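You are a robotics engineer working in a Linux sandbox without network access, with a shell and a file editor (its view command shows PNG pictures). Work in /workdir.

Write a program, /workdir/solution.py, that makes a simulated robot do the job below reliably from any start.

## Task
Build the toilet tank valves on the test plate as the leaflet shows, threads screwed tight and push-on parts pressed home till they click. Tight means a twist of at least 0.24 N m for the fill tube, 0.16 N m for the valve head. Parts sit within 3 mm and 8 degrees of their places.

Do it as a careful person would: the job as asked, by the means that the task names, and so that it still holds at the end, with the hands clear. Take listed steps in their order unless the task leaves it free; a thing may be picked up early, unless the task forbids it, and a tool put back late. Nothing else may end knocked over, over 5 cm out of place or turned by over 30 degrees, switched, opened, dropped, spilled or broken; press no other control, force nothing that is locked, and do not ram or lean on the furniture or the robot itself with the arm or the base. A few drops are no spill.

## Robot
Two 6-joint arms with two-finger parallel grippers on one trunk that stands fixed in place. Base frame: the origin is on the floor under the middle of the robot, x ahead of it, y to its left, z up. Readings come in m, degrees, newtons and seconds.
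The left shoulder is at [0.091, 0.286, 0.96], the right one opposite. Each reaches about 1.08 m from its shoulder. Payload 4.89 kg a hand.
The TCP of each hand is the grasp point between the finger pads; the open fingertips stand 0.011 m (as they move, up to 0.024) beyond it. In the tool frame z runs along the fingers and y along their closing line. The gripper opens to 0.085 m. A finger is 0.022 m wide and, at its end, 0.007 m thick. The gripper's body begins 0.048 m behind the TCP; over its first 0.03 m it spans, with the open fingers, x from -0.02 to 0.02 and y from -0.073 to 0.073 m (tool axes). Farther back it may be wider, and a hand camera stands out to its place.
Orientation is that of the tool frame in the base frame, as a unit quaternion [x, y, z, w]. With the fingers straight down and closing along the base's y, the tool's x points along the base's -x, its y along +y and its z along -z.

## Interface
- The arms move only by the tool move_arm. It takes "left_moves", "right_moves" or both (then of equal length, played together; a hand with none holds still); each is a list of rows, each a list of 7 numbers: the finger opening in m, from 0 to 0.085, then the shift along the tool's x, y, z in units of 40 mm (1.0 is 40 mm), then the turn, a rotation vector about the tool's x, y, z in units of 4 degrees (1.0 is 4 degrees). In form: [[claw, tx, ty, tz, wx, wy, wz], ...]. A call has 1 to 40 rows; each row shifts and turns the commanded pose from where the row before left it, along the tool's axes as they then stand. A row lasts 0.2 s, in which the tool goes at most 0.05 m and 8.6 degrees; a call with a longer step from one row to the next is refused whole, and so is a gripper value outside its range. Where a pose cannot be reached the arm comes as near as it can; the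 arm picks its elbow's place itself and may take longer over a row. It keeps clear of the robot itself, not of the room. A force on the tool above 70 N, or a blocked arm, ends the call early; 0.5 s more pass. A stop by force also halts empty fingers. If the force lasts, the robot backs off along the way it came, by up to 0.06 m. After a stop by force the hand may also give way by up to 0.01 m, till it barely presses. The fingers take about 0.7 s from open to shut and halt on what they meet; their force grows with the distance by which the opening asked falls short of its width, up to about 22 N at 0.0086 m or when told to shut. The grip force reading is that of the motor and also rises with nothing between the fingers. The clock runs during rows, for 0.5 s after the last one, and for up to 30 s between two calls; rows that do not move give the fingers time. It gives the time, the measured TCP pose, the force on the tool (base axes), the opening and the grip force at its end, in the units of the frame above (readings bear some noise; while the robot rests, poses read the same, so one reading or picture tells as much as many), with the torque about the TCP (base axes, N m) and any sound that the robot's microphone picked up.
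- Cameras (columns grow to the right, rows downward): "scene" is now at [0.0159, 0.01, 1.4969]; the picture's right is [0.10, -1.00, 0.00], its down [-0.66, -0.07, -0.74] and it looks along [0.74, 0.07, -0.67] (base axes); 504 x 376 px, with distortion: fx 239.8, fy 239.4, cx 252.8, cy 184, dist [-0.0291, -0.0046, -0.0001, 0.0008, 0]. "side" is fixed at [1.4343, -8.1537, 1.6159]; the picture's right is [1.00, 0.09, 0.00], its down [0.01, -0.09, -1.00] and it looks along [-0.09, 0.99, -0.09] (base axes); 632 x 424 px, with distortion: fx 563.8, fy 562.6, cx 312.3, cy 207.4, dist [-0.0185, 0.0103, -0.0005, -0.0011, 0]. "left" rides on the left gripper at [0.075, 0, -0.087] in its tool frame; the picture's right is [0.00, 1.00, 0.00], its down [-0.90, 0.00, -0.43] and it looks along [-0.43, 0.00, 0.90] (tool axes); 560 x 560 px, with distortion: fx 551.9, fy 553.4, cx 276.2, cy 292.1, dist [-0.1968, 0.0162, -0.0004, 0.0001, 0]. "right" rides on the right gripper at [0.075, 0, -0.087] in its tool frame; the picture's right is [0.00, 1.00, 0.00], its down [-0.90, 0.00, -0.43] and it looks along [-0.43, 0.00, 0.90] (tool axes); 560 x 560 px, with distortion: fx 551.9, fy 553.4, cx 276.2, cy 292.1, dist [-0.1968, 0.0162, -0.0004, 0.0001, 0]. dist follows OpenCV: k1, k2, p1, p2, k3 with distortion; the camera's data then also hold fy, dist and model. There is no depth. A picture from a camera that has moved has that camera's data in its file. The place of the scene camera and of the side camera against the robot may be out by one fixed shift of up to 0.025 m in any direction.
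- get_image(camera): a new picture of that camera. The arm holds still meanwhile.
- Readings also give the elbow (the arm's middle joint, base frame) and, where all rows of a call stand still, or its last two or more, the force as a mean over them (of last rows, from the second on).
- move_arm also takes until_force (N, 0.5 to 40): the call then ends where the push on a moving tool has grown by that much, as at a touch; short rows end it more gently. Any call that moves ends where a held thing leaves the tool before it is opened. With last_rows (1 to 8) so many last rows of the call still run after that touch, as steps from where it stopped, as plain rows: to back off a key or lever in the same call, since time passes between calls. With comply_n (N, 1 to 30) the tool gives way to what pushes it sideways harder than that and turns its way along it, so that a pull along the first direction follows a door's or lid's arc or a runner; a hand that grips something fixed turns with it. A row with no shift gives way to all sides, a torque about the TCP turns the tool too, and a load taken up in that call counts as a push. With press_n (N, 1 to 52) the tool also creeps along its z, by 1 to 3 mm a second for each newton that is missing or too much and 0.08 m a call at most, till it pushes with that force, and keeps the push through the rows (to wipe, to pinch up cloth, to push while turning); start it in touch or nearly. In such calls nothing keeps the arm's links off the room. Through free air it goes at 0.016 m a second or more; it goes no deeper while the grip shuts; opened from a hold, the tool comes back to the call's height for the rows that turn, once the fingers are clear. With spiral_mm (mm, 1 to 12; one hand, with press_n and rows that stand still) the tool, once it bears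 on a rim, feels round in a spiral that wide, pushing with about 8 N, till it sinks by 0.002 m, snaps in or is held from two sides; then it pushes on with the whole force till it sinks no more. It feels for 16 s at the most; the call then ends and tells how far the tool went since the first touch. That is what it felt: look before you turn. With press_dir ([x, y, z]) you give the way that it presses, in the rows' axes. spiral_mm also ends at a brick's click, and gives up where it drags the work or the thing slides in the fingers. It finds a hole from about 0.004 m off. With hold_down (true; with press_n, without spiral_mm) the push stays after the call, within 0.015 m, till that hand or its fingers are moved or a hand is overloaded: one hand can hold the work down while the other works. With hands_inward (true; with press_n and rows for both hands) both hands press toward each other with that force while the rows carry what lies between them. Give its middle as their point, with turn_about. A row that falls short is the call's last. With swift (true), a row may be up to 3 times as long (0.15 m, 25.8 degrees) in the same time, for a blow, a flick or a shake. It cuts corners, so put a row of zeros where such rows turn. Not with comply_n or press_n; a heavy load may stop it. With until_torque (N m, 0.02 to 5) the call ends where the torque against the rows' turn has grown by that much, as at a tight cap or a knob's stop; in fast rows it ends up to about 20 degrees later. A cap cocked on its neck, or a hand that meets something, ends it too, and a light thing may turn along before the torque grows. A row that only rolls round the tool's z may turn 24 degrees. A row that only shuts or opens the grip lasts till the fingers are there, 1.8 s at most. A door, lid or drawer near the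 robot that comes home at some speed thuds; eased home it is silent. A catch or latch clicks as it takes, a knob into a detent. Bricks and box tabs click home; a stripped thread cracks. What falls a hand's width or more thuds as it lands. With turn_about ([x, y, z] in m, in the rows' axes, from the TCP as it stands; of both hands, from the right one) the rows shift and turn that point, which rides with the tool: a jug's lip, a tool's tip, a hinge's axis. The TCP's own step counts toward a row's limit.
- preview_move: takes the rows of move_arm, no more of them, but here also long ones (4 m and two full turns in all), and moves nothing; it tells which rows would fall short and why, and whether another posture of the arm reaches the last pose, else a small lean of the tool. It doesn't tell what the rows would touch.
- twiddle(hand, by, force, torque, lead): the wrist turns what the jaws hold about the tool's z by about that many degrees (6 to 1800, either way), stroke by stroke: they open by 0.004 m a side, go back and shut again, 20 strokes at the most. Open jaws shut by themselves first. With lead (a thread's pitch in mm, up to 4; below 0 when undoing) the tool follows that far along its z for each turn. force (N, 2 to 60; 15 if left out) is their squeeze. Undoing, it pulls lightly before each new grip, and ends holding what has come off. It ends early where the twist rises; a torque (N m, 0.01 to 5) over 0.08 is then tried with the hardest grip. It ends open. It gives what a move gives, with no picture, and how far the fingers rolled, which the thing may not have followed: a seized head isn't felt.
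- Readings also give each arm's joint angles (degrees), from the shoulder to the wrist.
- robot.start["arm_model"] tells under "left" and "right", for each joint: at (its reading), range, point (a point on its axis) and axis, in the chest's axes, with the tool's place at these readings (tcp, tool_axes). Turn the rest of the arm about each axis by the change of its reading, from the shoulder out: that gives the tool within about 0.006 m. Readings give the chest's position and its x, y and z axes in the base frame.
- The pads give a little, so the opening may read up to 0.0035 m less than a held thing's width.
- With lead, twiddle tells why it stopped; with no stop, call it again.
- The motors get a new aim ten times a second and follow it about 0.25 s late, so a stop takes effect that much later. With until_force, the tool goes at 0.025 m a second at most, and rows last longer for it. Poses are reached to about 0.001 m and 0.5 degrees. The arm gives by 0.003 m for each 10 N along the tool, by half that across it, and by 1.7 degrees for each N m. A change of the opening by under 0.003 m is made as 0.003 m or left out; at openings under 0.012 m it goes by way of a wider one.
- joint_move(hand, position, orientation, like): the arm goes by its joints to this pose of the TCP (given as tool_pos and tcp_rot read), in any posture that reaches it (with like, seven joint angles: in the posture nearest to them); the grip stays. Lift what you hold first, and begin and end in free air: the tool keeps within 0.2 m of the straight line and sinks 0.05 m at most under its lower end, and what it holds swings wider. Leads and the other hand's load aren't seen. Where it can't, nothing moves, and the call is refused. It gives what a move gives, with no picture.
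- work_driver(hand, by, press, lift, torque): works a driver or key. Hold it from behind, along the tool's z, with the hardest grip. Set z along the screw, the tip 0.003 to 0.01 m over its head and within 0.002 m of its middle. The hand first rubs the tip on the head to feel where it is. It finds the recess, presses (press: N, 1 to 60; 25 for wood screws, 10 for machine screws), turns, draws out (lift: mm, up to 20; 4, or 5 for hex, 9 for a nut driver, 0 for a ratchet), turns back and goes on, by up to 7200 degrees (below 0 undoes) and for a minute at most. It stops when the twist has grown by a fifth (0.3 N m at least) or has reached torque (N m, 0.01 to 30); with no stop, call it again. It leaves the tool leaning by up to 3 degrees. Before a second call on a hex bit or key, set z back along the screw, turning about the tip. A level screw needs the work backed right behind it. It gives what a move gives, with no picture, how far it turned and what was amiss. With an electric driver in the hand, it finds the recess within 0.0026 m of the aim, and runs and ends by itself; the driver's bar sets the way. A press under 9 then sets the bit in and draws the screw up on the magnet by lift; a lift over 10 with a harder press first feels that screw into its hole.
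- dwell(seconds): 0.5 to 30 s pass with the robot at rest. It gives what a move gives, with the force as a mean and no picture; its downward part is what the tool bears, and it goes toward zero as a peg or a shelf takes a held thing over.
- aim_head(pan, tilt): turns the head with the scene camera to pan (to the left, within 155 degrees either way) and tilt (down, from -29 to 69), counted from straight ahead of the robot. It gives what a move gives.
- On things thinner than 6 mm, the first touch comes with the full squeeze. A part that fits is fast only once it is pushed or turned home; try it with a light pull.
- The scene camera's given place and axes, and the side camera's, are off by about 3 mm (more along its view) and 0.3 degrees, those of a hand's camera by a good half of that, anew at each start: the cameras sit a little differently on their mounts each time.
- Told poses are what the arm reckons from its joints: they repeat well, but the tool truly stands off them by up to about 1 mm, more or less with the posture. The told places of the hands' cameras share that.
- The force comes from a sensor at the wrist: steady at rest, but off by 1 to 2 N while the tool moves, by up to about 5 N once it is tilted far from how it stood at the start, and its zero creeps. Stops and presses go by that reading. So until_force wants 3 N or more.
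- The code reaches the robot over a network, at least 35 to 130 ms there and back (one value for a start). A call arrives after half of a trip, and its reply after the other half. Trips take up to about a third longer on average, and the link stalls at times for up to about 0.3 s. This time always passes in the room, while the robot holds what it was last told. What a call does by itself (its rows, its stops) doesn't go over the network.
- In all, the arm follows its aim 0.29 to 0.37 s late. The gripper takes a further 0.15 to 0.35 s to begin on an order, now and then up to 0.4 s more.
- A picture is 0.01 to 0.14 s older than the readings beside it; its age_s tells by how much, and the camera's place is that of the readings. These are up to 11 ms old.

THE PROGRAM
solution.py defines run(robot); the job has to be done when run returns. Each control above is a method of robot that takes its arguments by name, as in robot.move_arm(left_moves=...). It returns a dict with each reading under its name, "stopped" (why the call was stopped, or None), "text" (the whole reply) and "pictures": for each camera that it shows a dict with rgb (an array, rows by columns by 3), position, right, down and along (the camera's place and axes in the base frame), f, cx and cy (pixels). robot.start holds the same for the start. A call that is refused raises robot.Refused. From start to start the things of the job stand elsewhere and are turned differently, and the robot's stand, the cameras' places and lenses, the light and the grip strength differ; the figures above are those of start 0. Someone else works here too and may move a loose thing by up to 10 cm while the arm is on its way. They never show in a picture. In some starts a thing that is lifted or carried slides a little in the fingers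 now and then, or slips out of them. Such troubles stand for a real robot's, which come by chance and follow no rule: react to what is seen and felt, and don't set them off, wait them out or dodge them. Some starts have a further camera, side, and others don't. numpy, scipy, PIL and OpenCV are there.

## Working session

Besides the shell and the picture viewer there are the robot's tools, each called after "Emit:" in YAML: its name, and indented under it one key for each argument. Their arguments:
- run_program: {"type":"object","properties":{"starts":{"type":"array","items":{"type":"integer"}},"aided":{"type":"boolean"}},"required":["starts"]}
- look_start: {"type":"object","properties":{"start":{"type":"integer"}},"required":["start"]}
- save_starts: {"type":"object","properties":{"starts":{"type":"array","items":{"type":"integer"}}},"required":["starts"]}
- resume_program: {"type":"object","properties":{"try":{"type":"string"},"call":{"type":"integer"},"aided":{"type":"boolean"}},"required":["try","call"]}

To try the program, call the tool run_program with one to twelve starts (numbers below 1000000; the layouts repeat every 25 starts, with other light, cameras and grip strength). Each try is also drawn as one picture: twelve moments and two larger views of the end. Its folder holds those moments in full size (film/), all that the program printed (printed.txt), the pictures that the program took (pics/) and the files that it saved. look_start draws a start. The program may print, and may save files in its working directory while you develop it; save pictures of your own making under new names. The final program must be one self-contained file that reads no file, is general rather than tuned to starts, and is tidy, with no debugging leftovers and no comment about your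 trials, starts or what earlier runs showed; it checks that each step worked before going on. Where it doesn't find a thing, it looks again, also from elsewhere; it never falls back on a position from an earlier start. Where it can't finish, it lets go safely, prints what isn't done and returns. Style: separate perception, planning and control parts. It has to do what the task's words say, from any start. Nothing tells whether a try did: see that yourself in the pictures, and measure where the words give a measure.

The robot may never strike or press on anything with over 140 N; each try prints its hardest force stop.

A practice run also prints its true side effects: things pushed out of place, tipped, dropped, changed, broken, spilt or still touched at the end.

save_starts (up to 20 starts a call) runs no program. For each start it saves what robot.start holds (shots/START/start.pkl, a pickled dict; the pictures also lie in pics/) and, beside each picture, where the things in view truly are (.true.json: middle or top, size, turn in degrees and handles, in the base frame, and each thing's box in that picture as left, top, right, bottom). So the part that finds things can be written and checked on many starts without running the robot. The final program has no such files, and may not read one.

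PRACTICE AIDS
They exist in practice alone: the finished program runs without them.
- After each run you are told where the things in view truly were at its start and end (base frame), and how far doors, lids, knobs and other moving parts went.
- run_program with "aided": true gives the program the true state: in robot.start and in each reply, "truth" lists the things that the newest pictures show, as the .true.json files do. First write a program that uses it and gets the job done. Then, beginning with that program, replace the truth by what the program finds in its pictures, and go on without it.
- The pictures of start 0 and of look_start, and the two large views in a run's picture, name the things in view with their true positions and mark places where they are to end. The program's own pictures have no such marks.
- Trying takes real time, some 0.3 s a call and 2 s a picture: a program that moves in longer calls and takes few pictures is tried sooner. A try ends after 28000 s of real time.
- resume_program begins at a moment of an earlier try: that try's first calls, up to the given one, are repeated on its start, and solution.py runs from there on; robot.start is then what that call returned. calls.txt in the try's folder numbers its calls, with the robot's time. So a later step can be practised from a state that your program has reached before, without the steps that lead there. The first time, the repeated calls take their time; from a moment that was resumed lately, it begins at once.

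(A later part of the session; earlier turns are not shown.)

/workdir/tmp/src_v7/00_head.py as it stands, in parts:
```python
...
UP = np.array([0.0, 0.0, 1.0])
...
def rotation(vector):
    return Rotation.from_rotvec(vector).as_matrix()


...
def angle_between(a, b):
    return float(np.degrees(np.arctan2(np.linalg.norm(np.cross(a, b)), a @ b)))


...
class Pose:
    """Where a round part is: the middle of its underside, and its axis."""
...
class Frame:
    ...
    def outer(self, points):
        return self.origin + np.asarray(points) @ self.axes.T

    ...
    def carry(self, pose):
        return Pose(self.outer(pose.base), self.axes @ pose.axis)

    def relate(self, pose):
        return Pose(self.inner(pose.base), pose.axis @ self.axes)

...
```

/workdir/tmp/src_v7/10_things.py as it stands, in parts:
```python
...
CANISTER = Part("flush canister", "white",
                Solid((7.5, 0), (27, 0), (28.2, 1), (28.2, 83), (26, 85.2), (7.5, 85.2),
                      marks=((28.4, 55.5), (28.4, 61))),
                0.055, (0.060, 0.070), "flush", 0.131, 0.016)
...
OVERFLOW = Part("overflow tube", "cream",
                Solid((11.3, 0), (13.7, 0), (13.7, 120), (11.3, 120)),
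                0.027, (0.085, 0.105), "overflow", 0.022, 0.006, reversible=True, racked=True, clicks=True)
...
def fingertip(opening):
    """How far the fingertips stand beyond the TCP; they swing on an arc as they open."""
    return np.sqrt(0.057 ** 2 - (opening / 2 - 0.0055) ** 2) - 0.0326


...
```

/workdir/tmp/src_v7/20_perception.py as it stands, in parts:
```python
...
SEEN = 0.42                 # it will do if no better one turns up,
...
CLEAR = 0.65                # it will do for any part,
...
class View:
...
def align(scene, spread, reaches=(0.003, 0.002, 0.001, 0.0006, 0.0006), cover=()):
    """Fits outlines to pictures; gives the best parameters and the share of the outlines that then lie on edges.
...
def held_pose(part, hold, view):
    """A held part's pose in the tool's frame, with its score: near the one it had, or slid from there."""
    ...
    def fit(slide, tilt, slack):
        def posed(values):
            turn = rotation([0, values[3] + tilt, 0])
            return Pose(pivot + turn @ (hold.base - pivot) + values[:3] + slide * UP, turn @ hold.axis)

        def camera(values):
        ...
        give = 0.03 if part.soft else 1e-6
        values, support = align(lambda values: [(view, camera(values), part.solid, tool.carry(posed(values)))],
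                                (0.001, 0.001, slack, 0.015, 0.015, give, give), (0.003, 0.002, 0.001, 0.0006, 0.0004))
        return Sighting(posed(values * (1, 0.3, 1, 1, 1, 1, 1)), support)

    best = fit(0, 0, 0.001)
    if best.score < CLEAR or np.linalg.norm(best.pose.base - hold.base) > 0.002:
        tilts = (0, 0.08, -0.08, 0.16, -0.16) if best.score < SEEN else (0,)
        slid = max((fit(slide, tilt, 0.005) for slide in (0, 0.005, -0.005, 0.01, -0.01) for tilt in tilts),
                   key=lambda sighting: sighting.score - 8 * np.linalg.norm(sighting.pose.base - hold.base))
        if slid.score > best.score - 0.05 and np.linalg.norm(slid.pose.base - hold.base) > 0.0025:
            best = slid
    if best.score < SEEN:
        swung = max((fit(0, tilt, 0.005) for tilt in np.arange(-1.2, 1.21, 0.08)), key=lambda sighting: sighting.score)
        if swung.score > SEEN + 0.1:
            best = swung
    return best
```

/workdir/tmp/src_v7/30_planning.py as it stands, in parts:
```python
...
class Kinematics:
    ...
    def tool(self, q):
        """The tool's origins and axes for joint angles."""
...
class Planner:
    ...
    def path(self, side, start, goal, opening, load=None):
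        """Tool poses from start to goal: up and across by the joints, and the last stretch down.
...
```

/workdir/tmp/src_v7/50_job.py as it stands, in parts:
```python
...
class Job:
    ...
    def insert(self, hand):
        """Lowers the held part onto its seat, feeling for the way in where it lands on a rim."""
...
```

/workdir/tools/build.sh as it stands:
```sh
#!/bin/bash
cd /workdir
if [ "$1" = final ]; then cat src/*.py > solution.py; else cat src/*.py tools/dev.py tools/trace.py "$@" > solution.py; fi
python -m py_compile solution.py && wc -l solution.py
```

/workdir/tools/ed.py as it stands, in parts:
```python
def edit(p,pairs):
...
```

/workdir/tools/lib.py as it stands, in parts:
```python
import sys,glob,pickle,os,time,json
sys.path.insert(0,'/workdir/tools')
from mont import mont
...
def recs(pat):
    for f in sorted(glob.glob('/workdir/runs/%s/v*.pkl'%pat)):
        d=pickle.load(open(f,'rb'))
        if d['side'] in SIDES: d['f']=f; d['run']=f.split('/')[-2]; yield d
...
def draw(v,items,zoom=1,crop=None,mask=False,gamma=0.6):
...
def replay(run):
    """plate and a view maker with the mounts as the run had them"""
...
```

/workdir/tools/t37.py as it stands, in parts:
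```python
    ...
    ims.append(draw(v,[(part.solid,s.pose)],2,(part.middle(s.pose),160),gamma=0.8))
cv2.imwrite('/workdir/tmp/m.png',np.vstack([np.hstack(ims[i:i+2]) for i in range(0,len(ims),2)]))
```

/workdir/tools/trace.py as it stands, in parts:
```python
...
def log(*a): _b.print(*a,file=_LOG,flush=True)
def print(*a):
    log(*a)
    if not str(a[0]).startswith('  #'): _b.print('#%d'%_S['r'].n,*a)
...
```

```bash
cd /workdir && cat src/20_perception.py | sed -n 1,330p
```

```text
# ======================================================================================
# Perception
# ======================================================================================

# Ranges of hue (degrees), saturation and brightness; the last says whether the bench's teal is ruled out.
COLOURS = {"red": ((-10, 12), (0.45, 1), (0.10, 1), False),
           "orange": ((16, 50), (0.45, 1), (0.12, 1), False),
           "yellow": ((40, 64), (0.35, 1), (0.12, 1), False),
           "green": ((100, 135), (0.40, 1), (0.06, 1), False),
           "blue": ((208, 232), (0.35, 1), (0.08, 1), False),
           "cream": ((25, 75), (0.10, 0.50), (0.25, 1), False),
           "white": ((-180, 180), (0, 0.22), (0.42, 1), True),
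           "grey": ((-180, 180), (0, 0.30), (0.12, 0.90), True),
           "black": ((-180, 180), (0, 1), (0, 0.55), True),
           "not teal": ((-180, 180), (0, 1), (0, 1), True)}
# Scores of a sighting (0 to 1), from which on ...
HUNCH = 0.20                # it is worth a closer look,
FAINT = 0.30                # it bears out that a part is still in its place,
SEEN = 0.42                 # it will do if no better one turns up,
GOOD = 0.52                 # it will do for a part that rests as expected,
CLEAR = 0.65                # it will do for any part,
CERTAIN = 0.80              # there is no need to look for a better fit.
# How far a fit expects a part to be off sideways, in height, and in tilt (radians).
STANDING = (0.005, 1e-6, 1e-6)
LEANING = (0.005, 0.002, 0.05)
SEATED = (0.001, 0.004, 0.01)
ASKEW = (0.005, 0.008, 0.25)


@dataclass
class Sighting:
    pose: Pose
    score: float


class View:
    """A picture of a hand camera, with the fingers masked out.

    `mount` is the camera's true place in the frame of its told place.
    """

    def __init__(self, picture, tool, opening, mount=None):
        u, _, vt = np.linalg.svd(np.array([picture[key] for key in ("right", "down", "along")], float).T)
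        self.told = Frame(np.array(picture["position"], float), u @ vt)
        self.focal = np.array([picture["f"], picture.get("fy", picture["f"])])
        self.centre = np.array([picture["cx"], picture["cy"]])
        self.distortion = np.array(picture.get("dist", np.zeros(5)), float)
        self.rgb = np.asarray(picture["rgb"])
        self.picture, self.tool, self.opening, self.mount = picture, tool, opening, mount
        self.camera = self.told if mount is None else self.told.compose(mount)
        self._reduced, self._tints = {}, {}

    def reduced(self, distance):
        """This view with pixels of about a millimetre at a distance."""
        steps = max(round(2 * np.log2(0.0009 * self.focal[0] / distance)), 0)
        if steps and steps not in self._reduced:
            rgb = cv2.resize(self.rgb, None, fx=0.5 ** (steps / 2), fy=0.5 ** (steps / 2), interpolation=cv2.INTER_AREA)
            (f, fy), (cx, cy) = self.focal * 0.5 ** (steps / 2), (self.centre + 0.5) * 0.5 ** (steps / 2) - 0.5
            self._reduced[steps] = View(dict(self.picture, rgb=rgb, f=f, fy=fy, cx=cx, cy=cy),
                                        self.tool, self.opening, self.mount)
        return self._reduced.get(steps, self)

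    def project(self, points, camera=None):
        """Pixels of points, as complex numbers; far off the picture for what the lens can't show."""
        local = (camera or self.camera).inner(points)
        depth = np.maximum(local[..., 2], 1e-4)
        x, y = local[..., 0] / depth, local[..., 1] / depth
        k1, k2, p1, p2, k3 = self.distortion
        rr = x * x + y * y
        stretch = 1 + rr * (k1 + rr * (k2 + rr * k3))
        u = (x * stretch + 2 * p1 * x * y + p2 * (rr + 2 * x * x)) * self.focal[0] + self.centre[0]
        v = (y * stretch + 2 * p2 * x * y + p1 * (rr + 2 * y * y)) * self.focal[1] + self.centre[1]
        return np.where(rr < 1.2, u + 1j * v, -1e3)

    def read(self, image, pixels):
        """An image's values at the nearest pixels."""
        rows, columns = image.shape[:2]
        return image[np.clip(pixels.imag + 0.5, 0, rows - 1).astype(int),
                     np.clip(pixels.real + 0.5, 0, columns - 1).astype(int)]

    @cached_property
    def free(self):
        """Where neither the picture's border nor a finger is."""
        mask = np.zeros(self.rgb.shape[:2], np.uint8)
        mask[3:-3, 3:-3] = 1
        end = fingertip(self.opening)
        for sign in (-1, 1):
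            for half, out, back in ((0.012, (-0.001, 0.009), (-0.001, 0.04)), (0.009, (0, 0.016), (0.004, 0.04)),
                                    (0.015, (0.004, 0.04), (0.027, 0.05)), (0.020, (0.004, 0.06), (0.04, 0.06))):
                x, y, z = np.meshgrid((-half, half), sign * (self.opening / 2 + np.linspace(*out, 4)),
                                      end - np.linspace(*back, 4))
                pixels = self.project(self.tool.outer(np.stack([x, y, z], -1).reshape(-1, 3)))
                corners = np.array([(p.real, p.imag) for p in pixels if p != -1e3], np.int32)
                if len(corners):
                    cv2.fillConvexPoly(mask, cv2.convexHull(corners), 0)
        return mask.astype(bool)

    def sees(self, points):
        return self.read(self.free, self.project(points))

    @cached_property
    def rays(self):
        """Lines of sight through every third free pixel."""
        pixels = 3.0 * np.argwhere(self.free[::3, ::3])[:, None, ::-1]
        lens = np.array([[self.focal[0], 0, self.centre[0]], [0, self.focal[1], self.centre[1]], [0, 0, 1]])
        flat = cv2.undistortPoints(pixels, lens, self.distortion)[:, 0]
        return unit(np.pad(flat, ((0, 0), (0, 1)), constant_values=1) @ self.camera.axes.T)

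    def ground(self, height):
        """The points at a height that the rays meet."""
        rays = self.rays[self.rays[:, 2] < -0.3]
        return self.camera.origin + rays * (height - self.camera.origin[2]) / rays[:, 2:]

    def tint(self, colour):
        """For each pixel, how well it matches a colour (0 to 1)."""
        if colour not in self._tints:
            rgb = cv2.blur(self.rgb.astype(np.float32), (3, 3)) / 255
            hue, saturation, brightness = cv2.split(cv2.cvtColor(rgb, cv2.COLOR_RGB2HSV))
            hues, saturations, brightnesses, not_teal = COLOURS[colour]
            hue = (hue - np.mean(hues) + 180) % 360 + np.mean(hues) - 180
            match = np.float32(1)
            for image, (low, high), fade in ((hue, hues, 10), (saturation, saturations, 0.15),
                                             (brightness, brightnesses, 0.15)):
                match = match * np.clip(1 + np.minimum(image - low, high - image) / fade, 0, 1)
            if not_teal:
                teal = (rgb[..., 1] - rgb[..., 0]) / (rgb[..., 1] + 0.06)
                match = match * np.clip((0.17 - teal) / 0.08, 0, 1)
            if colour == "black":       # it looks grey only in full sun, so the darker the likelier
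                match = match * np.interp(brightness, (0.14, 0.26), (1, 0.62))
            self._tints = {colour: match * self.free}
        return self._tints[colour]

    @cached_property
    def tones(self):
        """The smoothed picture on a nearly logarithmic scale, on which shade does not weaken edges."""
        return np.log(cv2.GaussianBlur(self.rgb.astype(np.float32), (0, 0), 1.0) + 24)

    @cached_property
    def edges(self):
        """For each pixel the direction across the nearest edge, doubled, and up to 1 long."""
        across, down = (cv2.Sobel(self.tones, -1, *order, scale=1 / 8) for order in ((1, 0), (0, 1)))
        cosine, sine, power = (cv2.GaussianBlur(image.sum(-1), (0, 0), 1.3) for image in
                               (across ** 2 - down ** 2, 2 * across * down, across ** 2 + down ** 2))
        return (cosine + 1j * sine) / (power + 0.03 ** 2) * self.free

    @cached_property
    def printed(self):
        """For each pixel, how much it looks like paper with thin dark lines on it (0 to 1)."""
        ink = cv2.morphologyEx(self.tones.mean(-1), cv2.MORPH_BLACKHAT, np.ones((5, 5)))
        paper = cv2.morphologyEx(self.tint("not teal"), cv2.MORPH_OPEN, np.ones((5, 5)))
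        return np.clip(cv2.blur(np.clip(ink / 0.1, 0, 1) * paper, (17, 17)) / 0.1, 0, 1) * paper

    def nearest_edges(self, pixels, normals, reach):
        """How far along its normal each pixel lies from the likeliest edge, and how clear that is (0 to 1)."""
        steps = np.arange(-np.ceil(2 * reach) - 3, np.ceil(2 * reach) + 4) / 2
        spots = pixels[:, None] + normals[:, None] * steps
        tones = sum(cv2.remap(self.tones, (spots + aside * normals[:, None]).real.astype(np.float32),
                              (spots + aside * normals[:, None]).imag.astype(np.float32), cv2.INTER_LINEAR)
                    for aside in (-1.5j, 0, 1.5j)) / 3
        slope = np.linalg.norm(tones[:, 2:] - tones[:, :-2], axis=-1)
        slope = (slope[:, :-2] + 2 * slope[:, 1:-1] + slope[:, 2:]) / 4
        before, here, after, steps = slope[:, :-2], slope[:, 1:-1], slope[:, 2:], steps[3:-3]
        agreement = (self.read(self.edges, spots[:, 3:-3]) * np.conj(normals[:, None]) ** 2).real
        clarity = np.clip(1.5 * agreement, 0, 1) * (here > before) * (here >= after)
        pick = (np.arange(len(pixels)), (clarity * np.sqrt(here) * np.exp(-(steps / reach) ** 2)).argmax(1))
        bend = np.minimum(before[pick] + after[pick] - 2 * here[pick], -1e-9)
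        return steps[pick[1]] + np.clip((before[pick] - after[pick]) / (4 * bend), -0.5, 0.5), clarity[pick]


@lru_cache(maxsize=None)
def cross_section(solid):
    """The inside of a solid, by height and radius in tenths of a millimetre."""
    image = np.zeros((int(solid.height * 1e4) + 5, int(solid.radius * 1e4) + 5), np.uint8)
    cv2.fillPoly(image, [np.round(solid.corners * 1e4).astype(np.int32) + (0, 2)], 1)
    return cv2.erode(image, np.ones((5, 5), np.uint8)).astype(bool)


def hidden(solid, points, eye):
    """Which points the solid hides from an eye, all in a frame at its base with z along its axis."""
    rays = unit(eye - points)
    span = np.minimum(2.1 * solid.radius / np.maximum(np.hypot(rays[:, 0], rays[:, 1]), 1e-6),
                      solid.height / np.maximum(abs(rays[:, 2]), 1e-6))
    middle = np.maximum(((solid.height / 2 * UP - points) * rays).sum(-1) - span, 0)
    way = points[:, None] + rays[:, None] * (middle[:, None] + span[:, None] * np.linspace(0, 1.42, 40) ** 2)[..., None]
    image = cross_section(solid)
    rows = np.clip(way[..., 2] * 1e4 + 2.5, 0, image.shape[0] - 1).astype(int)
    columns = np.minimum(np.hypot(way[..., 0], way[..., 1]) * 1e4 + 0.5, image.shape[1] - 1).astype(int)
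    return image[rows, columns].any(1)


def outline(solid, out, up):
    """The edges that an eye at (out, 0, up) sees on a solid: points, their tangents, and points of its skin."""
    points, tangents, skin = [], [], []
    circles = list(zip(solid.corners, np.roll(solid.normals, 1, 0), solid.normals))
    for (r, h), first, second in circles + [(mark, None, None) for mark in solid.marks]:
        spokes = level(np.linspace(0, 360, int(r / 0.0004), endpoint=False))
        sight = np.stack([out * spokes[:, 0] - r, np.full(len(spokes), up - h)], -1)
        if first is None:
            shown = sight[:, 0] > 0.2 * out
        else:
            bend = first[0] * second[1] - first[1] * second[0]
            shown = (bend > 0) & (((sight @ first > 0) != (sight @ second > 0)) | (sight @ first > 0) & (bend > 0.9))
        points.append(r * spokes[shown] + h * UP)
        tangents.append(np.cross(UP, spokes[shown]))
    for (r, h), side, (outward, upward) in zip(solid.corners, solid.sides, solid.normals):
        length = np.linalg.norm(side)
        count = int(length / 0.003)
        rings = np.array([r, h]) + side * (np.arange(count)[:, None] + 0.5) / max(count, 1)
        grazing = (outward * r - upward * (up - h)) / max(outward * out, 1e-9)
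        if outward > 0 and abs(grazing) < 1:
            for spoke in level(np.degrees(np.arccos(grazing)) * np.array([-1, 1])):
                points.append(rings[:, :1] * spoke + rings[:, 1:] * UP)
                tangents.append(np.tile((side[0] * spoke + side[1] * UP) / length, (len(rings), 1)))
        for radius, height in rings[len(rings) % 3 // 2::3] if outward >= 0 else ():
            spokes = level(np.linspace(0, 360, 1 + int(radius / 0.001), endpoint=False))
            facing = outward * (out * spokes[:, 0] - radius) + upward * (up - height)
            skin.append(radius * spokes[facing > 0.3 * np.hypot(out, up - height)] + height * UP)
    points, tangents, skin = (np.concatenate(rows) for rows in (points, tangents, skin))
    eye = np.array([out, 0.0, up])
    shown = ~hidden(solid, points, eye)
    return points[shown], tangents[shown], skin[~hidden(solid, skin, eye)]


def facing_axes(axes, towards):
    """Frames' axes with z along the given ones and x pointing as nearly as can be in a direction."""
    y = unit(np.cross(axes, towards + (1e-7, 2e-7, 0)))
    return np.stack([np.cross(y, axes), y, axes], -1)


def seen_outline(view, solid, pose, camera=None):
    """The outline of a solid at a pose in a view, in the base frame."""
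    eye = (camera or view.camera).origin
    frame = Frame(pose.base, facing_axes(pose.axis, eye - pose.base))
    points, tangents, skin = outline(solid, *frame.inner(eye)[::2])
    return frame.outer(points), tangents @ frame.axes.T, frame.outer(skin)


def align(scene, spread, reaches=(0.003, 0.002, 0.001, 0.0006, 0.0006), cover=()):
    """Fits outlines to pictures; gives the best parameters and the share of the outlines that then lie on edges.

    scene(parameters) lists (view, camera, solid, pose). The parameters start at 0 and are expected within
    `spread` of it. Edges are sought within `reaches`, a step each. `cover` lists (solid, pose) in the way.
    """
    spread = np.asarray(spread, float)
    values, support = np.zeros(len(spread)), 0.0
    for reach in reaches:
        nudged = [scene(values + 1e-3 * spread * (np.arange(len(spread)) == i)) for i in range(len(spread))]
        slopes, misses, weights, hits, directions = [], [], [], [], []
        for k, (view, camera, solid, pose) in enumerate(scene(values)):
            points, tangents, _ = seen_outline(view, solid, pose, camera)
            pixels = view.project(points, camera)
            shown = view.read(view.free, pixels) & ~covered(points, camera.origin, cover)
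            if shown.sum() < 6:
                continue
            points, pixels = points[shown], pixels[shown]
            along = view.project(points + 1e-4 * tangents[shown], camera) - pixels
            normals = 1j * along / np.maximum(abs(along), 1e-9)
            scale = view.focal[0] / np.linalg.norm(pose.at(solid.height / 2) - camera.origin)
            miss, clarity = view.nearest_edges(pixels, normals, max(reach * scale, 1.5))
            moved = []
            for _, other_camera, _, other in (items[k] for items in nudged):
                shifted = other.base + (points - pose.base) @ turn_between(pose.axis, other.axis).T
                moved.append(((view.project(shifted, other_camera) - pixels) * np.conj(normals)).real / 1e-3)
            slopes.append(np.array(moved).T / scale)
            misses.append(miss / scale)
            weights.append(clarity)
            hits.append(clarity * (abs(miss) < max(0.0006 * scale, 1.3)))
            directions.append(normals)
        if not slopes:
            return values, 0.0
        slopes, misses, weights = (np.concatenate(rows) for rows in (slopes, misses, weights))
        support = np.average(np.concatenate(hits), weights=np.concatenate([rarity(rows) for rows in directions]))
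        step = np.zeros(len(spread))
        for tolerance in (reach, reach / 2, reach / 3, reach / 3):
            trust = weights / (1 + ((misses - slopes @ step) / tolerance) ** 2) / 0.0012 ** 2
            step = np.linalg.solve(slopes.T @ (slopes * trust[:, None]) + np.eye(len(spread)),
                                   slopes.T @ (trust * misses) - values / spread)
        values = values + step * spread
    return values, support


def rarity(normals):
    """Weights that count the edges of a crowded direction for less, so that one straight line proves little."""
    spokes = np.exp(1j * np.radians(np.arange(0, 180, 10)))
    likeness = (normals[:, None] * np.conj(spokes)).real ** 16
    return ((likeness @ likeness.mean(0)) / likeness.sum(1) + 1e-6) ** -0.5


def covered(points, eye, cover):
    """Which points lie behind any of the (solid, pose) in `cover`."""
    behind, rays = np.zeros(len(points), bool), unit(points - eye)
    for solid, pose in cover:
        near = np.linalg.norm(np.cross(rays, pose.at(solid.height / 2) - eye), axis=1) < solid.reach
        if near.any():
            frame = Frame(pose.base, facing_axes(pose.axis, eye - pose.base))
            behind[near] |= hidden(solid, frame.inner(points[near]), frame.inner(eye))
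    return behind


@lru_cache(maxsize=None)
def template(solid, angle, distance):
    """The outline of a solid from a rounded angle off its axis (tens of degrees) and distance (log scale)."""
    angle, distance = np.radians(np.clip(10 * angle, 3, 177)), np.exp(distance / 2)
    return outline(solid, distance * np.sin(angle), solid.height / 2 + distance * np.cos(angle))


def rate(view, solid, colour, middles, axes, edge_count, skin_count):
    """Rough scores for many poses of a solid at once, from that many points of its edges and of its skin."""
    def some(rows, count):
        return rows[((np.arange(count) + 0.5) * len(rows) / count).astype(int)]

    sights = view.camera.origin - middles
    frames, distances = facing_axes(axes, sights), np.linalg.norm(sights, axis=1)
    angles = np.degrees(np.arccos(np.clip((sights * axes).sum(1) / distances, -1, 1)))
    keys = np.round(angles / 10) + 1j * np.round(2 * np.log(distances))
    scores = np.ones(len(middles))
    for key in np.unique(keys):
        points, tangents, skin = template(solid, key.real, key.imag)
        like = keys == key

        def pixels(local):
            return view.project(middles[like, None] + (local - solid.height / 2 * UP) @ frames[like].swapaxes(1, 2))

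        if edge_count:
            at = pixels(some(points, edge_count))
            along = pixels(some(points + 1e-4 * tangents, edge_count)) - at
            scores[like] *= -(view.read(view.edges, at) * np.conj(along) / (along + 1e-12)).real.mean(1)
        if colour is not None and len(skin):
            scores[like] *= view.read(view.tint(colour), pixels(some(skin, skin_count))).mean(1)
    return scores
```

```bash
cd /workdir && cat > tools/t40.py <<'EOF'
import sys; sys.path.insert(0,'/workdir/tools')
from lib import *
run='032_start91'
plate,mk=replay(run)
ds={int(d['f'][-7:-4]):d for d in recs(run)}
part=CANISTER
v=mk(ds[259]); print(v.tool.axes[:,2], v.tool.origin)
hold=v.tool.relate(Pose(np.array([*v.tool.origin[:2],0.74+0.0305])))
print(hold)
s=held_pose(part,hold,v); print(s); hold=s.pose
for n in (259,262,232,235,238,244):
    v=mk(ds[n]); out=[]
    for sl in np.arange(-0.01,0.031,0.0025):
        h=Pose(hold.base+sl*UP,hold.axis)
        values,sup=align(lambda values:[(v,v.camera,part.solid,v.tool.carry(Pose(h.base+values[:3],h.axis)))],(0.001,0.001,0.001),(0.003, 0.002, 0.001, 0.0006, 0.0004))
        out.append('%.0f:%.2f'%((sl+values[2])*1e3,sup))
    print(n,' '.join(out))
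EOF
python tools/t40.py
```

```text
[ 0.    0.01 -1.  ] [ 0.61 -0.15  0.85]
Pose(base=array([ 0.  , -0.  ,  0.08]), axis=array([-0.  ,  0.01, -1.  ]))
Sighting(pose=Pose(base=array([ 0.  , -0.  ,  0.08]), axis=array([-0.  ,  0.01, -1.  ])), score=np.float64(0.8122813036483313))
259 -10:0.51 -8:0.58 -5:0.57 -2:0.67 1:0.81 2:0.81 4:0.69 7:0.43 10:0.40 12:0.38 15:0.36 18:0.38 20:0.38 22:0.37 25:0.35 27:0.35 30:0.33
262 -10:0.47 -8:0.50 -5:0.49 -2:0.53 1:0.69 2:0.71 4:0.56 7:0.41 10:0.22 12:0.24 15:0.23 18:0.26 20:0.25 22:0.24 25:0.23 27:0.22 30:0.24
232 -10:0.46 -7:0.49 -5:0.39 -2:0.50 -0:0.51 3:0.41 5:0.44 8:0.50 10:0.52 13:0.54 15:0.58 18:0.65 21:0.81 22:0.81 25:0.67 27:0.50 30:0.45
235 -10:0.42 -7:0.43 -5:0.32 -2:0.42 -0:0.40 3:0.37 5:0.41 8:0.43 10:0.43 13:0.48 15:0.48 18:0.44 21:0.70 22:0.70 24:0.58 27:0.40 30:0.35
238 -10:0.48 -8:0.39 -5:0.36 -2:0.35 0:0.42 3:0.48 5:0.43 7:0.43 10:0.42 13:0.34 15:0.42 18:0.47 20:0.52 22:0.56 24:0.42 28:0.40 30:0.40
244 -10:0.47 -8:0.42 -5:0.39 -3:0.32 0:0.40 3:0.47 5:0.46 7:0.38 10:0.39 12:0.31 15:0.40 18:0.43 20:0.50 22:0.56 24:0.46 27:0.31 30:0.39
```

```bash
cd /workdir && python - <<'EOF'
import glob,re
import numpy as np
for f in sorted(glob.glob('runs/02[2-9]_*/log.txt')+glob.glob('runs/03*/log.txt')):
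    part=None;take=None
    for l in open(f):
        m=re.match(r'== find (.*) #',l)
        if m: part=m[1]
        if l.startswith(' take'): take=l.split('open')[0].strip()
        m=re.match(r' held (\S+) moved \[(.*?)\] (\S+)',l)
        if m:
            v=np.array(m[2].split(),float)
            if np.linalg.norm(v)>2.5 or float(m[1])<0.45: print(f.split('/')[1],part,take,m[1],v,m[3])
EOF
```

```text
022_start25 valve head take left tilt 8 h 3 x 2 d 0 0.64 [ 0.3 -0.1 -2.9] 0.0
022_start28 float cup take left tilt -45 h 36 x 0 d 12 0.84 [-0.1  0.3 -2.6] 0.2
022_start28 stop knob take left tilt 0 h 2 x 0 d 0 0.47 [-0.1 -0.   2.5] 0.0
022_start29 fill tube take left tilt -100 h 80 x 0 d 6 0.69 [ 0.3 -0.1  4.1] 0.2
022_start32 fill tube take left tilt -100 h 65 x 0 d 6 0.75 [-0.1 -0.   2.9] 0.0
022_start32 fill tube take left tilt -20 h 100 x 0 d 6 0.60 [ 1.8  0.3 -2.4] 0.8
022_start33 fill tube take left tilt -20 h 100 x 0 d 6 0.69 [-0.1  0.1  3.4] 0.0
022_start33 fill tube take left tilt -20 h 100 x 0 d 6 0.55 [ 1.5  0.2 -3.7] 0.7
022_start36 fill tube take right tilt -20 h 100 x 0 d 6 0.66 [ 0.6  0.2 -4.4] 0.4
028_start37 guide post take left tilt 0 h 95 x 0 d 12 0.73 [ 0.7 -0.2 -6.9] 0.4
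028_start38 valve head take left tilt 8 h 3 x 2 d 0 0.64 [ 0.4  0.1 -2.5] 0.1
028_start38 guide post take left tilt 20 h 95 x 0 d 12 0.69 [0.8 0.1 3.1] 0.3
028_start40 fill tube take left tilt -50 h 100 x 0 d 6 0.71 [-0.5  0.1  2.9] 0.4
028_start43 fill tube take right tilt -110 h 95 x 0 d 6 0.66 [-0.   0.2  4. ] 0.0
028_start43 fill tube take right tilt -20 h 100 x 0 d 6 0.66 [ 0.7 -0.1 -3.5] 0.4
028_start44 shank gasket take right tilt 0 h 2 x 0 d 0 0.44 [-0.  0.  0.] 0.0
028_start44 fill tube take left tilt -100 h 95 x 0 d 6 0.60 [0.1 0.2 3.1] 0.1
028_start44 fill tube take left tilt -20 h 100 x 0 d 6 0.71 [ 1.6  0.4 -3. ] 0.8
029_start44 fill tube take left tilt -100 h 95 x 0 d 6 0.70 [0.3 0.1 4.7] 0.1
029_start45 shank gasket take right tilt 0 h 2 x 0 d 0 0.43 [-0.  -0.   0.1] 0.0
029_start48 shank gasket take right tilt 13 h 3 x 4 d 0 0.40 [0.3 0.  0.2] 0.1
029_start49 shank gasket take right tilt 27 h 4 x 6 d 0 0.42 [ 0.1 -0.   0.1] 0.0
029_start49 fill tube take left tilt 40 h 100 x 0 d 6 0.70 [-0.9  0.4 -4. ] 0.4
029_start49 guide post take left tilt 20 h 95 x 0 d 12 0.68 [0.6 0.3 4.6] 0.2
029_start52 shank gasket take right tilt 0 h 2 x 0 d 0 0.51 [-1.5 -0.   2.7] 9.2
029_start55 valve seal take left tilt 8 h 5 x 2 d 0 0.72 [ 6.9 -0.  -9.5] 50.5
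029_start55 valve seal take left tilt 8 h 5 x 2 d 0 0.72 [-2.5  0.   6.4] 36.7
029_start55 flush canister take right tilt 5 h 70 x 0 d 12 0.73 [0.  0.2 8.4] 0.3
029_start57 fill tube take left tilt -20 h 100 x 0 d 6 0.66 [1.  0.2 5.1] 0.5
029_start57 guide post take left tilt 10 h 95 x 0 d 12 0.70 [ 1.  -0.3 -7.4] 0.4
030_start58 fill tube take left tilt -20 h 100 x 0 d 6 0.68 [ 0.2 -0.2  4.3] 0.1
030_start58 fill tube take left tilt -20 h 100 x 0 d 6 0.66 [ 2.  -0.1 -1.7] 0.9
030_start58 fill tube take left tilt -20 h 100 x 0 d 6 0.61 [ 1.3 -0.3 -2.7] 0.6
030_start63 shank gasket take right tilt 0 h 2 x 0 d 0 0.43 [-0.  0.  0.] 0.0
030_start66 fill tube take right tilt -50 h 100 x 0 d 6 0.61 [ 0.4 -0.2 -2.5] 0.5
030_start67 fill tube take left tilt -50 h 100 x 0 d 6 0.64 [ 6.2  0.2 11.1] 5.3
030_start68 fill tube take right tilt -110 h 95 x 0 d 6 0.57 [-0.2  0.1  2.7] 0.0
030_start68 fill tube take right tilt -20 h 100 x 0 d 6 0.71 [ 1.4  0.  -2.5] 0.6
030_start69 fill tube take left tilt -100 h 95 x 0 d 6 0.63 [0.3 0.  5.1] 0.0
031_start70 fill tube take left tilt -20 h 100 x 0 d 6 0.66 [ 0.5 -0.3  4.2] 0.3
031_start70 fill tube take left tilt -20 h 100 x 0 d 6 0.62 [ 9.3 -0.4 -3. ] 5.2
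031_start70 valve head take right tilt 0 h 2 x 0 d 0 0.71 [-0.1 -0.1 -3.3] 0.1
031_start71 shank gasket take left tilt 0 h 2 x 0 d 0 0.60 [-0.1 -0.1  2.8] 0.0
031_start71 fill tube take left tilt 40 h 100 x 0 d 6 0.68 [-0.1 -0.3  3.6] 0.1
031_start71 valve cap take left tilt 8 h 3 x 2 d 0 0.72 [ 0.1 -0.1 -4.2] 0.0
031_start74 shank gasket take right tilt 27 h 4 x 6 d 0 0.40 [0. 0. 0.] 0.0
031_start75 overflow tube take left tilt 100 h 65 x 0 d 6 0.61 [-0.8  0.3  6.8] 0.2
031_start76 guide post take left tilt 0 h 95 x 0 d 12 0.71 [0.6 0.3 2.7] 0.2
031_start79 valve head take left tilt 8 h 3 x 2 d 0 0.58 [ 0.   0.2 -4.8] 0.0
032_start86 shank gasket take right tilt 0 h 2 x 0 d 0 0.42 [ 0.3 -0.   0.3] 0.1
032_start87 overflow tube take left tilt 10 h 105 x 0 d 12 0.41 [15.5  0.2  3.4] 9.2
032_start91 flush canister take right tilt 0 h 70 x 0 d 12 0.51 [ 0.   0.2 -2.8] 0.0
032_start91 flush canister take right tilt 0 h 70 x 0 d 12 0.60 [-25.3   0.   -8.7] 23.7
032_start91 flush canister take right tilt 0 h 70 x 0 d 12 0.55 [ 4.7  0.  14.2] 4.4
032_start93 shank gasket take right tilt 0 h 2 x 0 d 0 0.44 [-0.  -0.   0.1] 0.1
032_start93 shank gasket take right tilt 0 h 2 x 0 d 0 0.42 [-0.1 -0.   0. ] 0.1
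032_start93 flush canister take right tilt 0 h 70 x 0 d 12 0.76 [ 0.6 -0.   5.9] 0.4
```

```bash
cd /workdir && grep -n -A30 "== find overflow" runs/032_start87/log.txt | cut -c1-220 | head -70
```

```text
180:== find overflow tube #281
181- locate 0.97 1 (array([ 49.7, 250. , -18. ]), array([ -0.,  -0., 100.])) 
182- found 1 views score 0.97 [ 49.7 250.  -18. ] [ -0.  -0. 100.] 
183- take left tilt 10 h 105 x 0 d 12 open 43 spot None cost 0.3
184-  #288 841s l 9 {'until_force': 6} [0.8684, 0.2325, 0.8655] F [-1.8, -0.9, 0.2] Tz 0.01 w 0.0432 0.1  
185-  #290 845s l 7 {'until_force': 12} [0.8691, 0.2323, 0.895] F [-1.2, -1.2, -0.8] Tz 0.01 w 0.0273 25.0  
186- held 0.81 moved [ 0.1  0.2 -0. ] 0.1 
187-  #293 854s l 2 {'until_force': 8} [0.8184, -0.1168, 0.9159] F [-2.0, 0.1, 0.0] Tz 0.03 w 0.0267 25.0  
188- held 0.41 moved [15.5  0.2  3.4] 9.2 
189-  #296 858s l 1 {'until_force': 8} [0.8137, -0.1143, 0.9266] F [-2.1, -1.2, 7.2] Tz 0.09 w 0.0267 25.2  
190- held 0.45 moved [ 0.6  0.  -0. ] 0.1 
191-  #299 861s l 16 {'until_force': 4} [0.8141, -0.1149, 0.9213] F [-2.5, -1.0, 1.1] Tz 0.09 w 0.0267 25.0 row 5 (left hand): FORCE 
192-SPIRAL overflow tube [ 0.7 -0.6 25.1]
193-  #300 878s l 5 {'press_n': 8, 'spiral_mm': 5} [0.8084, -0.1155, 0.9191] F [-2.9, -1.2, 7.4] Tz 0.04 w 0.0267 24.9  ['the left tool went since the first touch: [-0.0055, -0.0005, -0.0021]']
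194-  #301 880s l 15 {'until_force': 4} [0.8082, -0.1157, 0.9191] F [-2.6, -0.7, 2.0] Tz 0.06 w 0.0267 24.6 row 3 (left hand): FORCE 
195-SPIRAL overflow tube [-6.7 -1.1 22.8]
196-  #302 892s l 5 {'press_n': 8, 'spiral_mm': 5} [0.8128, -0.1162, 0.9044] F [-2.9, -1.2, 1.9] Tz 0.08 w 0.0267 24.8 row 5 (left hand): it sank and bears again, or is held from two sides ['the left tool went since the 
197-  #303 893s l 15 {'until_force': 4} [0.8127, -0.1162, 0.9044] F [-2.6, -1.5, 1.6] Tz 0.09 w 0.0267 24.2 row 4 (left hand): FORCE 
198-SPIRAL overflow tube [-1.  -1.2  8.2]
199-  #304 910s l 5 {'press_n': 8, 'spiral_mm': 5} [0.8092, -0.1124, 0.9009] F [-4.2, -2.9, 9.1] Tz 0.02 w 0.0267 25.2  ['the left tool went since the first touch: [-0.0033, 0.0041, -0.0032]']
200-  #305 911s l 15 {'until_force': 4} [0.8095, -0.1125, 0.9017] F [-2.7, -0.5, 3.1] Tz 0.05 w 0.0267 25.3 row 4 (left hand): FORCE 
201-SPIRAL overflow tube [-4.2  1.2  5.5]
202-  #306 929s l 5 {'press_n': 8, 'spiral_mm': 5} [0.813, -0.1156, 0.8988] F [-2.2, -0.3, 8.1] Tz 0.03 w 0.0267 24.4  ['the left tool went since the first touch: [0.0036, -0.0033, -0.0028]']
203-  #307 930s l 7 {'until_force': 4} [0.8129, -0.1159, 0.8991] F [-2.5, -0.4, 2.1] Tz 0.06 w 0.0267 25.1 row 4 (left hand): FORCE 
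204- inserted [ 0.2 -1.   3. ]
205-  #308 932s l 5 {'press_n': 15} [0.814, -0.1162, 0.8975] F [0.9, -2.9, 12.7] Tz 0.08 w 0.0267 24.3  ['heard: snap']
206- seated 0.93 [-0.   0.1  0. ] 
207-END 943s
```

```bash
cd /workdir && cat > tools/t41.py <<'EOF'
import sys; sys.path.insert(0,'/workdir/tools')
from lib import *
run='032_start87'
plate,mk=replay(run)
ds={int(d['f'][-7:-4]):d for d in recs(run)}
part=OVERFLOW
print([k for k in ds if k>280])
v=mk(ds[291]); print(v.tool.axes[:,2], v.tool.origin)
hold=v.tool.relate(Pose(plate.outer([0.0497,0.25,-0.018])+0.0295*UP))
s=held_pose(part,hold,v); print(s); hold=s.pose
ims=[]
for n in (291,294,297):
    v=mk(ds[n]); out=[]
    pivot=np.array([0, 0, fingertip(v.opening) - 0.006])
    for tl in np.arange(-0.32,0.33,0.08):
      for sl in np.arange(-0.01,0.031,0.005):
        def posed(values):
            turn=rotation([0,values[3]+tl,0]); return Pose(pivot+turn@(hold.base-(sl+values[2])*hold.axis-pivot)+values[:3]*(1,1,0),turn@hold.axis)
        values,sup=align(lambda values:[(v,v.camera,part.solid,v.tool.carry(posed(values)))],(0.001,0.001,0.005,0.015),(0.003, 0.002, 0.001, 0.0006, 0.0004))
        out.append((sup,(sl+values[2])*1e3,np.degrees(tl+values[3]),values[0]*1e3,posed(values)))
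    out.sort(key=lambda o:-o[0])
    print(n,[np.round(o[:4],2) for o in out[:6]])
    ims.append(draw(v,[(part.solid,v.tool.carry(out[0][4]))]))
cv2.imwrite('tmp/m.png',np.hstack(ims))
EOF
python tools/t41.py
```

```text
[281, 284, 286, 291, 294, 297, 312]
[ 0.17 -0.01 -0.98] [0.87 0.23 0.89]
Sighting(pose=Pose(base=array([ 0.02, -0.  ,  0.11]), axis=array([-0.17,  0.  , -0.98])), score=np.float64(0.7817532943594097))
291 [array([ 0.78,  0.07, -0.01, -0.12]), array([ 0.68,  2.11, -0.31, -0.3 ]), array([ 0.59, -1.82,  0.17,  0.13]), array([ 0.53, -0.38, -4.52,  0.01]), array([ 0.52, 23.16, -4.51, -0.07]), array([ 0.52, 20.7 , -4.28,  0.13])]
294 [array([ 0.8 , 21.67, 13.03, -0.53]), array([ 0.79, 21.46, 13.07, -0.33]), array([ 0.65, 21.83,  9.19,  0.11]), array([ 0.6 , 22.07,  9.17, -0.07]), array([ 0.52, 31.05,  9.78,  0.28]), array([ 0.46, 23.02,  4.58, -0.08])]
297 [array([ 0.84, 21.7 , 13.13, -0.29]), array([ 0.69, 21.98,  9.37,  0.21]), array([ 0.66, 22.19,  9.36,  0.05]), array([ 0.54, 23.21, 13.65, -0.16]), array([ 0.48, 31.5 ,  9.75,  0.37]), array([0.48, 6.08, 9.3 , 0.13])]
```

View /workdir/tmp/m.png

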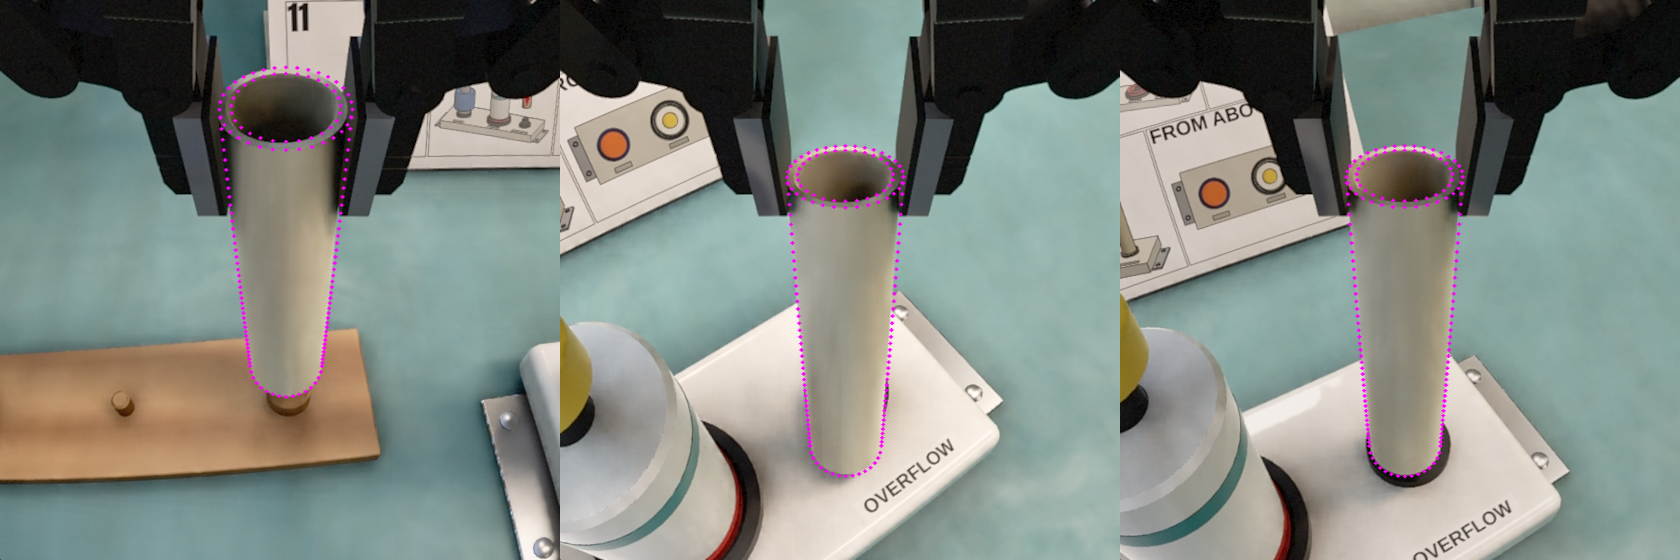

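```bash
cd /workdir && python - <<'EOF'
import sys; sys.path.insert(0,'/workdir/tools')
from ed import edit
edit('src/20_perception.py',[
('''            return Pose(pivot + turn @ (hold.base - pivot) + values[:3] + slide * UP, turn @ hold.axis)
''','''            return Pose(pivot + turn @ (hold.base + slide - pivot) + values[:3], turn @ hold.axis)
'''),
('''        slid = max((fit(slide, tilt, 0.005) for slide in (0, 0.005, -0.005, 0.01, -0.01) for tilt in tilts),
''','''        slid = max((fit(slide * UP, tilt, 0.005) for slide in (0, 0.005, -0.005, 0.01, -0.01) for tilt in tilts),
'''),
('''    if best.score < SEEN:
        swung = max((fit(0, tilt, 0.005) for tilt in np.arange(-1.2, 1.21, 0.08)), key=lambda sighting: sighting.score)
        if swung.score > SEEN + 0.1:
            best = swung
    return best
''','''    sunk = [(-slide * UP @ tool.axes, tilt) for slide in np.arange(0.01, min(part.height / 2, 0.031), 0.005)
            for tilt in np.arange(-0.32, 0.33, 0.08)]
    swung = [(0, tilt) for tilt in np.arange(-1.2, 1.21, 0.08)]
    for starts, enough in ((sunk, CLEAR), (swung, SEEN)):
        if starts and best.score < enough:
            other = max((fit(slide, tilt, 0.005) for slide, tilt in starts), key=lambda sighting: sighting.score)
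            if other.score > max(best.score, SEEN) + 0.1:
                best = other
    return best
''')])
EOF
cat > tools/t42.py <<'EOF'
import sys; sys.path.insert(0,'/workdir/tools')
from lib import *
for run,part,first,base,rest in (('032_start87',OVERFLOW,291,lambda v,pl:pl.outer([0.0497,0.25,-0.018])+0.0295*UP,(294,297)),('032_start91',CANISTER,259,lambda v,pl:np.array([*v.tool.origin[:2],0.74+0.0305]),(262,232,235,238,244))):
    plate,mk=replay(run)
    ds={int(d['f'][-7:-4]):d for d in recs(run)}
    v=mk(ds[first]); hold=held_pose(part,v.tool.relate(Pose(base(v,plate))),v).pose
    for n in rest:
        t=time.time(); s=held_pose(part,hold,mk(ds[n])); print(run,n,'%.2f'%s.score,(s.pose.base-hold.base)*1e3,'%.1f'%angle_between(s.pose.axis,hold.axis),'%.1fs'%(time.time()-t))
EOF
python tools/t42.py
```

```text
032_start87 294 0.82 [29.    0.21 13.17] 13.0 1.9s
032_start87 297 0.69 [22.98  0.13 13.61] 9.2 1.8s
032_start91 262 0.72 [0.07 0.16 0.27] 0.1 0.1s
032_start91 232 0.85 [-0.    0.06 21.67] 0.1 1.6s
032_start91 235 0.71 [-0.09  0.   21.61] 0.1 2.1s
032_start91 238 0.48 [ 0.62 -0.05  3.23] 0.0 1.6s
032_start91 244 0.60 [ 5.69  0.11 12.88] 4.7 2.1s
```

```bash
cd /workdir && python - <<'EOF'
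import sys; sys.path.insert(0,'/workdir/tools')
from ed import edit
edit('src/20_perception.py',[
('''    sunk = [(-slide * UP @ tool.axes, tilt) for slide in np.arange(0.01, min(part.height / 2, 0.031), 0.005)
            for tilt in np.arange(-0.32, 0.33, 0.08)]
''','''    down = hold.axis * -np.sign(tool.carry(hold).axis[2])
    sunk = [(slide * down, tilt) for slide in np.arange(0.01, min(part.height / 2, 0.026), 0.005)
            for tilt in np.linspace(-0.32, 0.32, 2 * round(part.height / 0.015) + 1)]
''')])
EOF
python tools/t42.py
```

```text
032_start87 294 0.83 [28.94  0.19 13.32] 13.1 2.1s
032_start87 297 0.86 [29.8   0.19 13.3 ] 13.4 2.2s
032_start91 262 0.72 [0.07 0.16 0.27] 0.1 0.1s
032_start91 232 0.85 [ 0.05  0.03 21.56] 0.1 2.0s
032_start91 235 0.71 [ 0.18 -0.01 21.11] 0.1 2.3s
032_start91 238 0.81 [ 3.7  -0.13 19.99] 2.8 1.3s
032_start91 244 0.81 [ 3.84 -0.09 20.51] 2.8 1.9s
```

```bash
cd /workdir && tools/build.sh && awk 'length>120' src/*.py
```

```text
2169 solution.py
```

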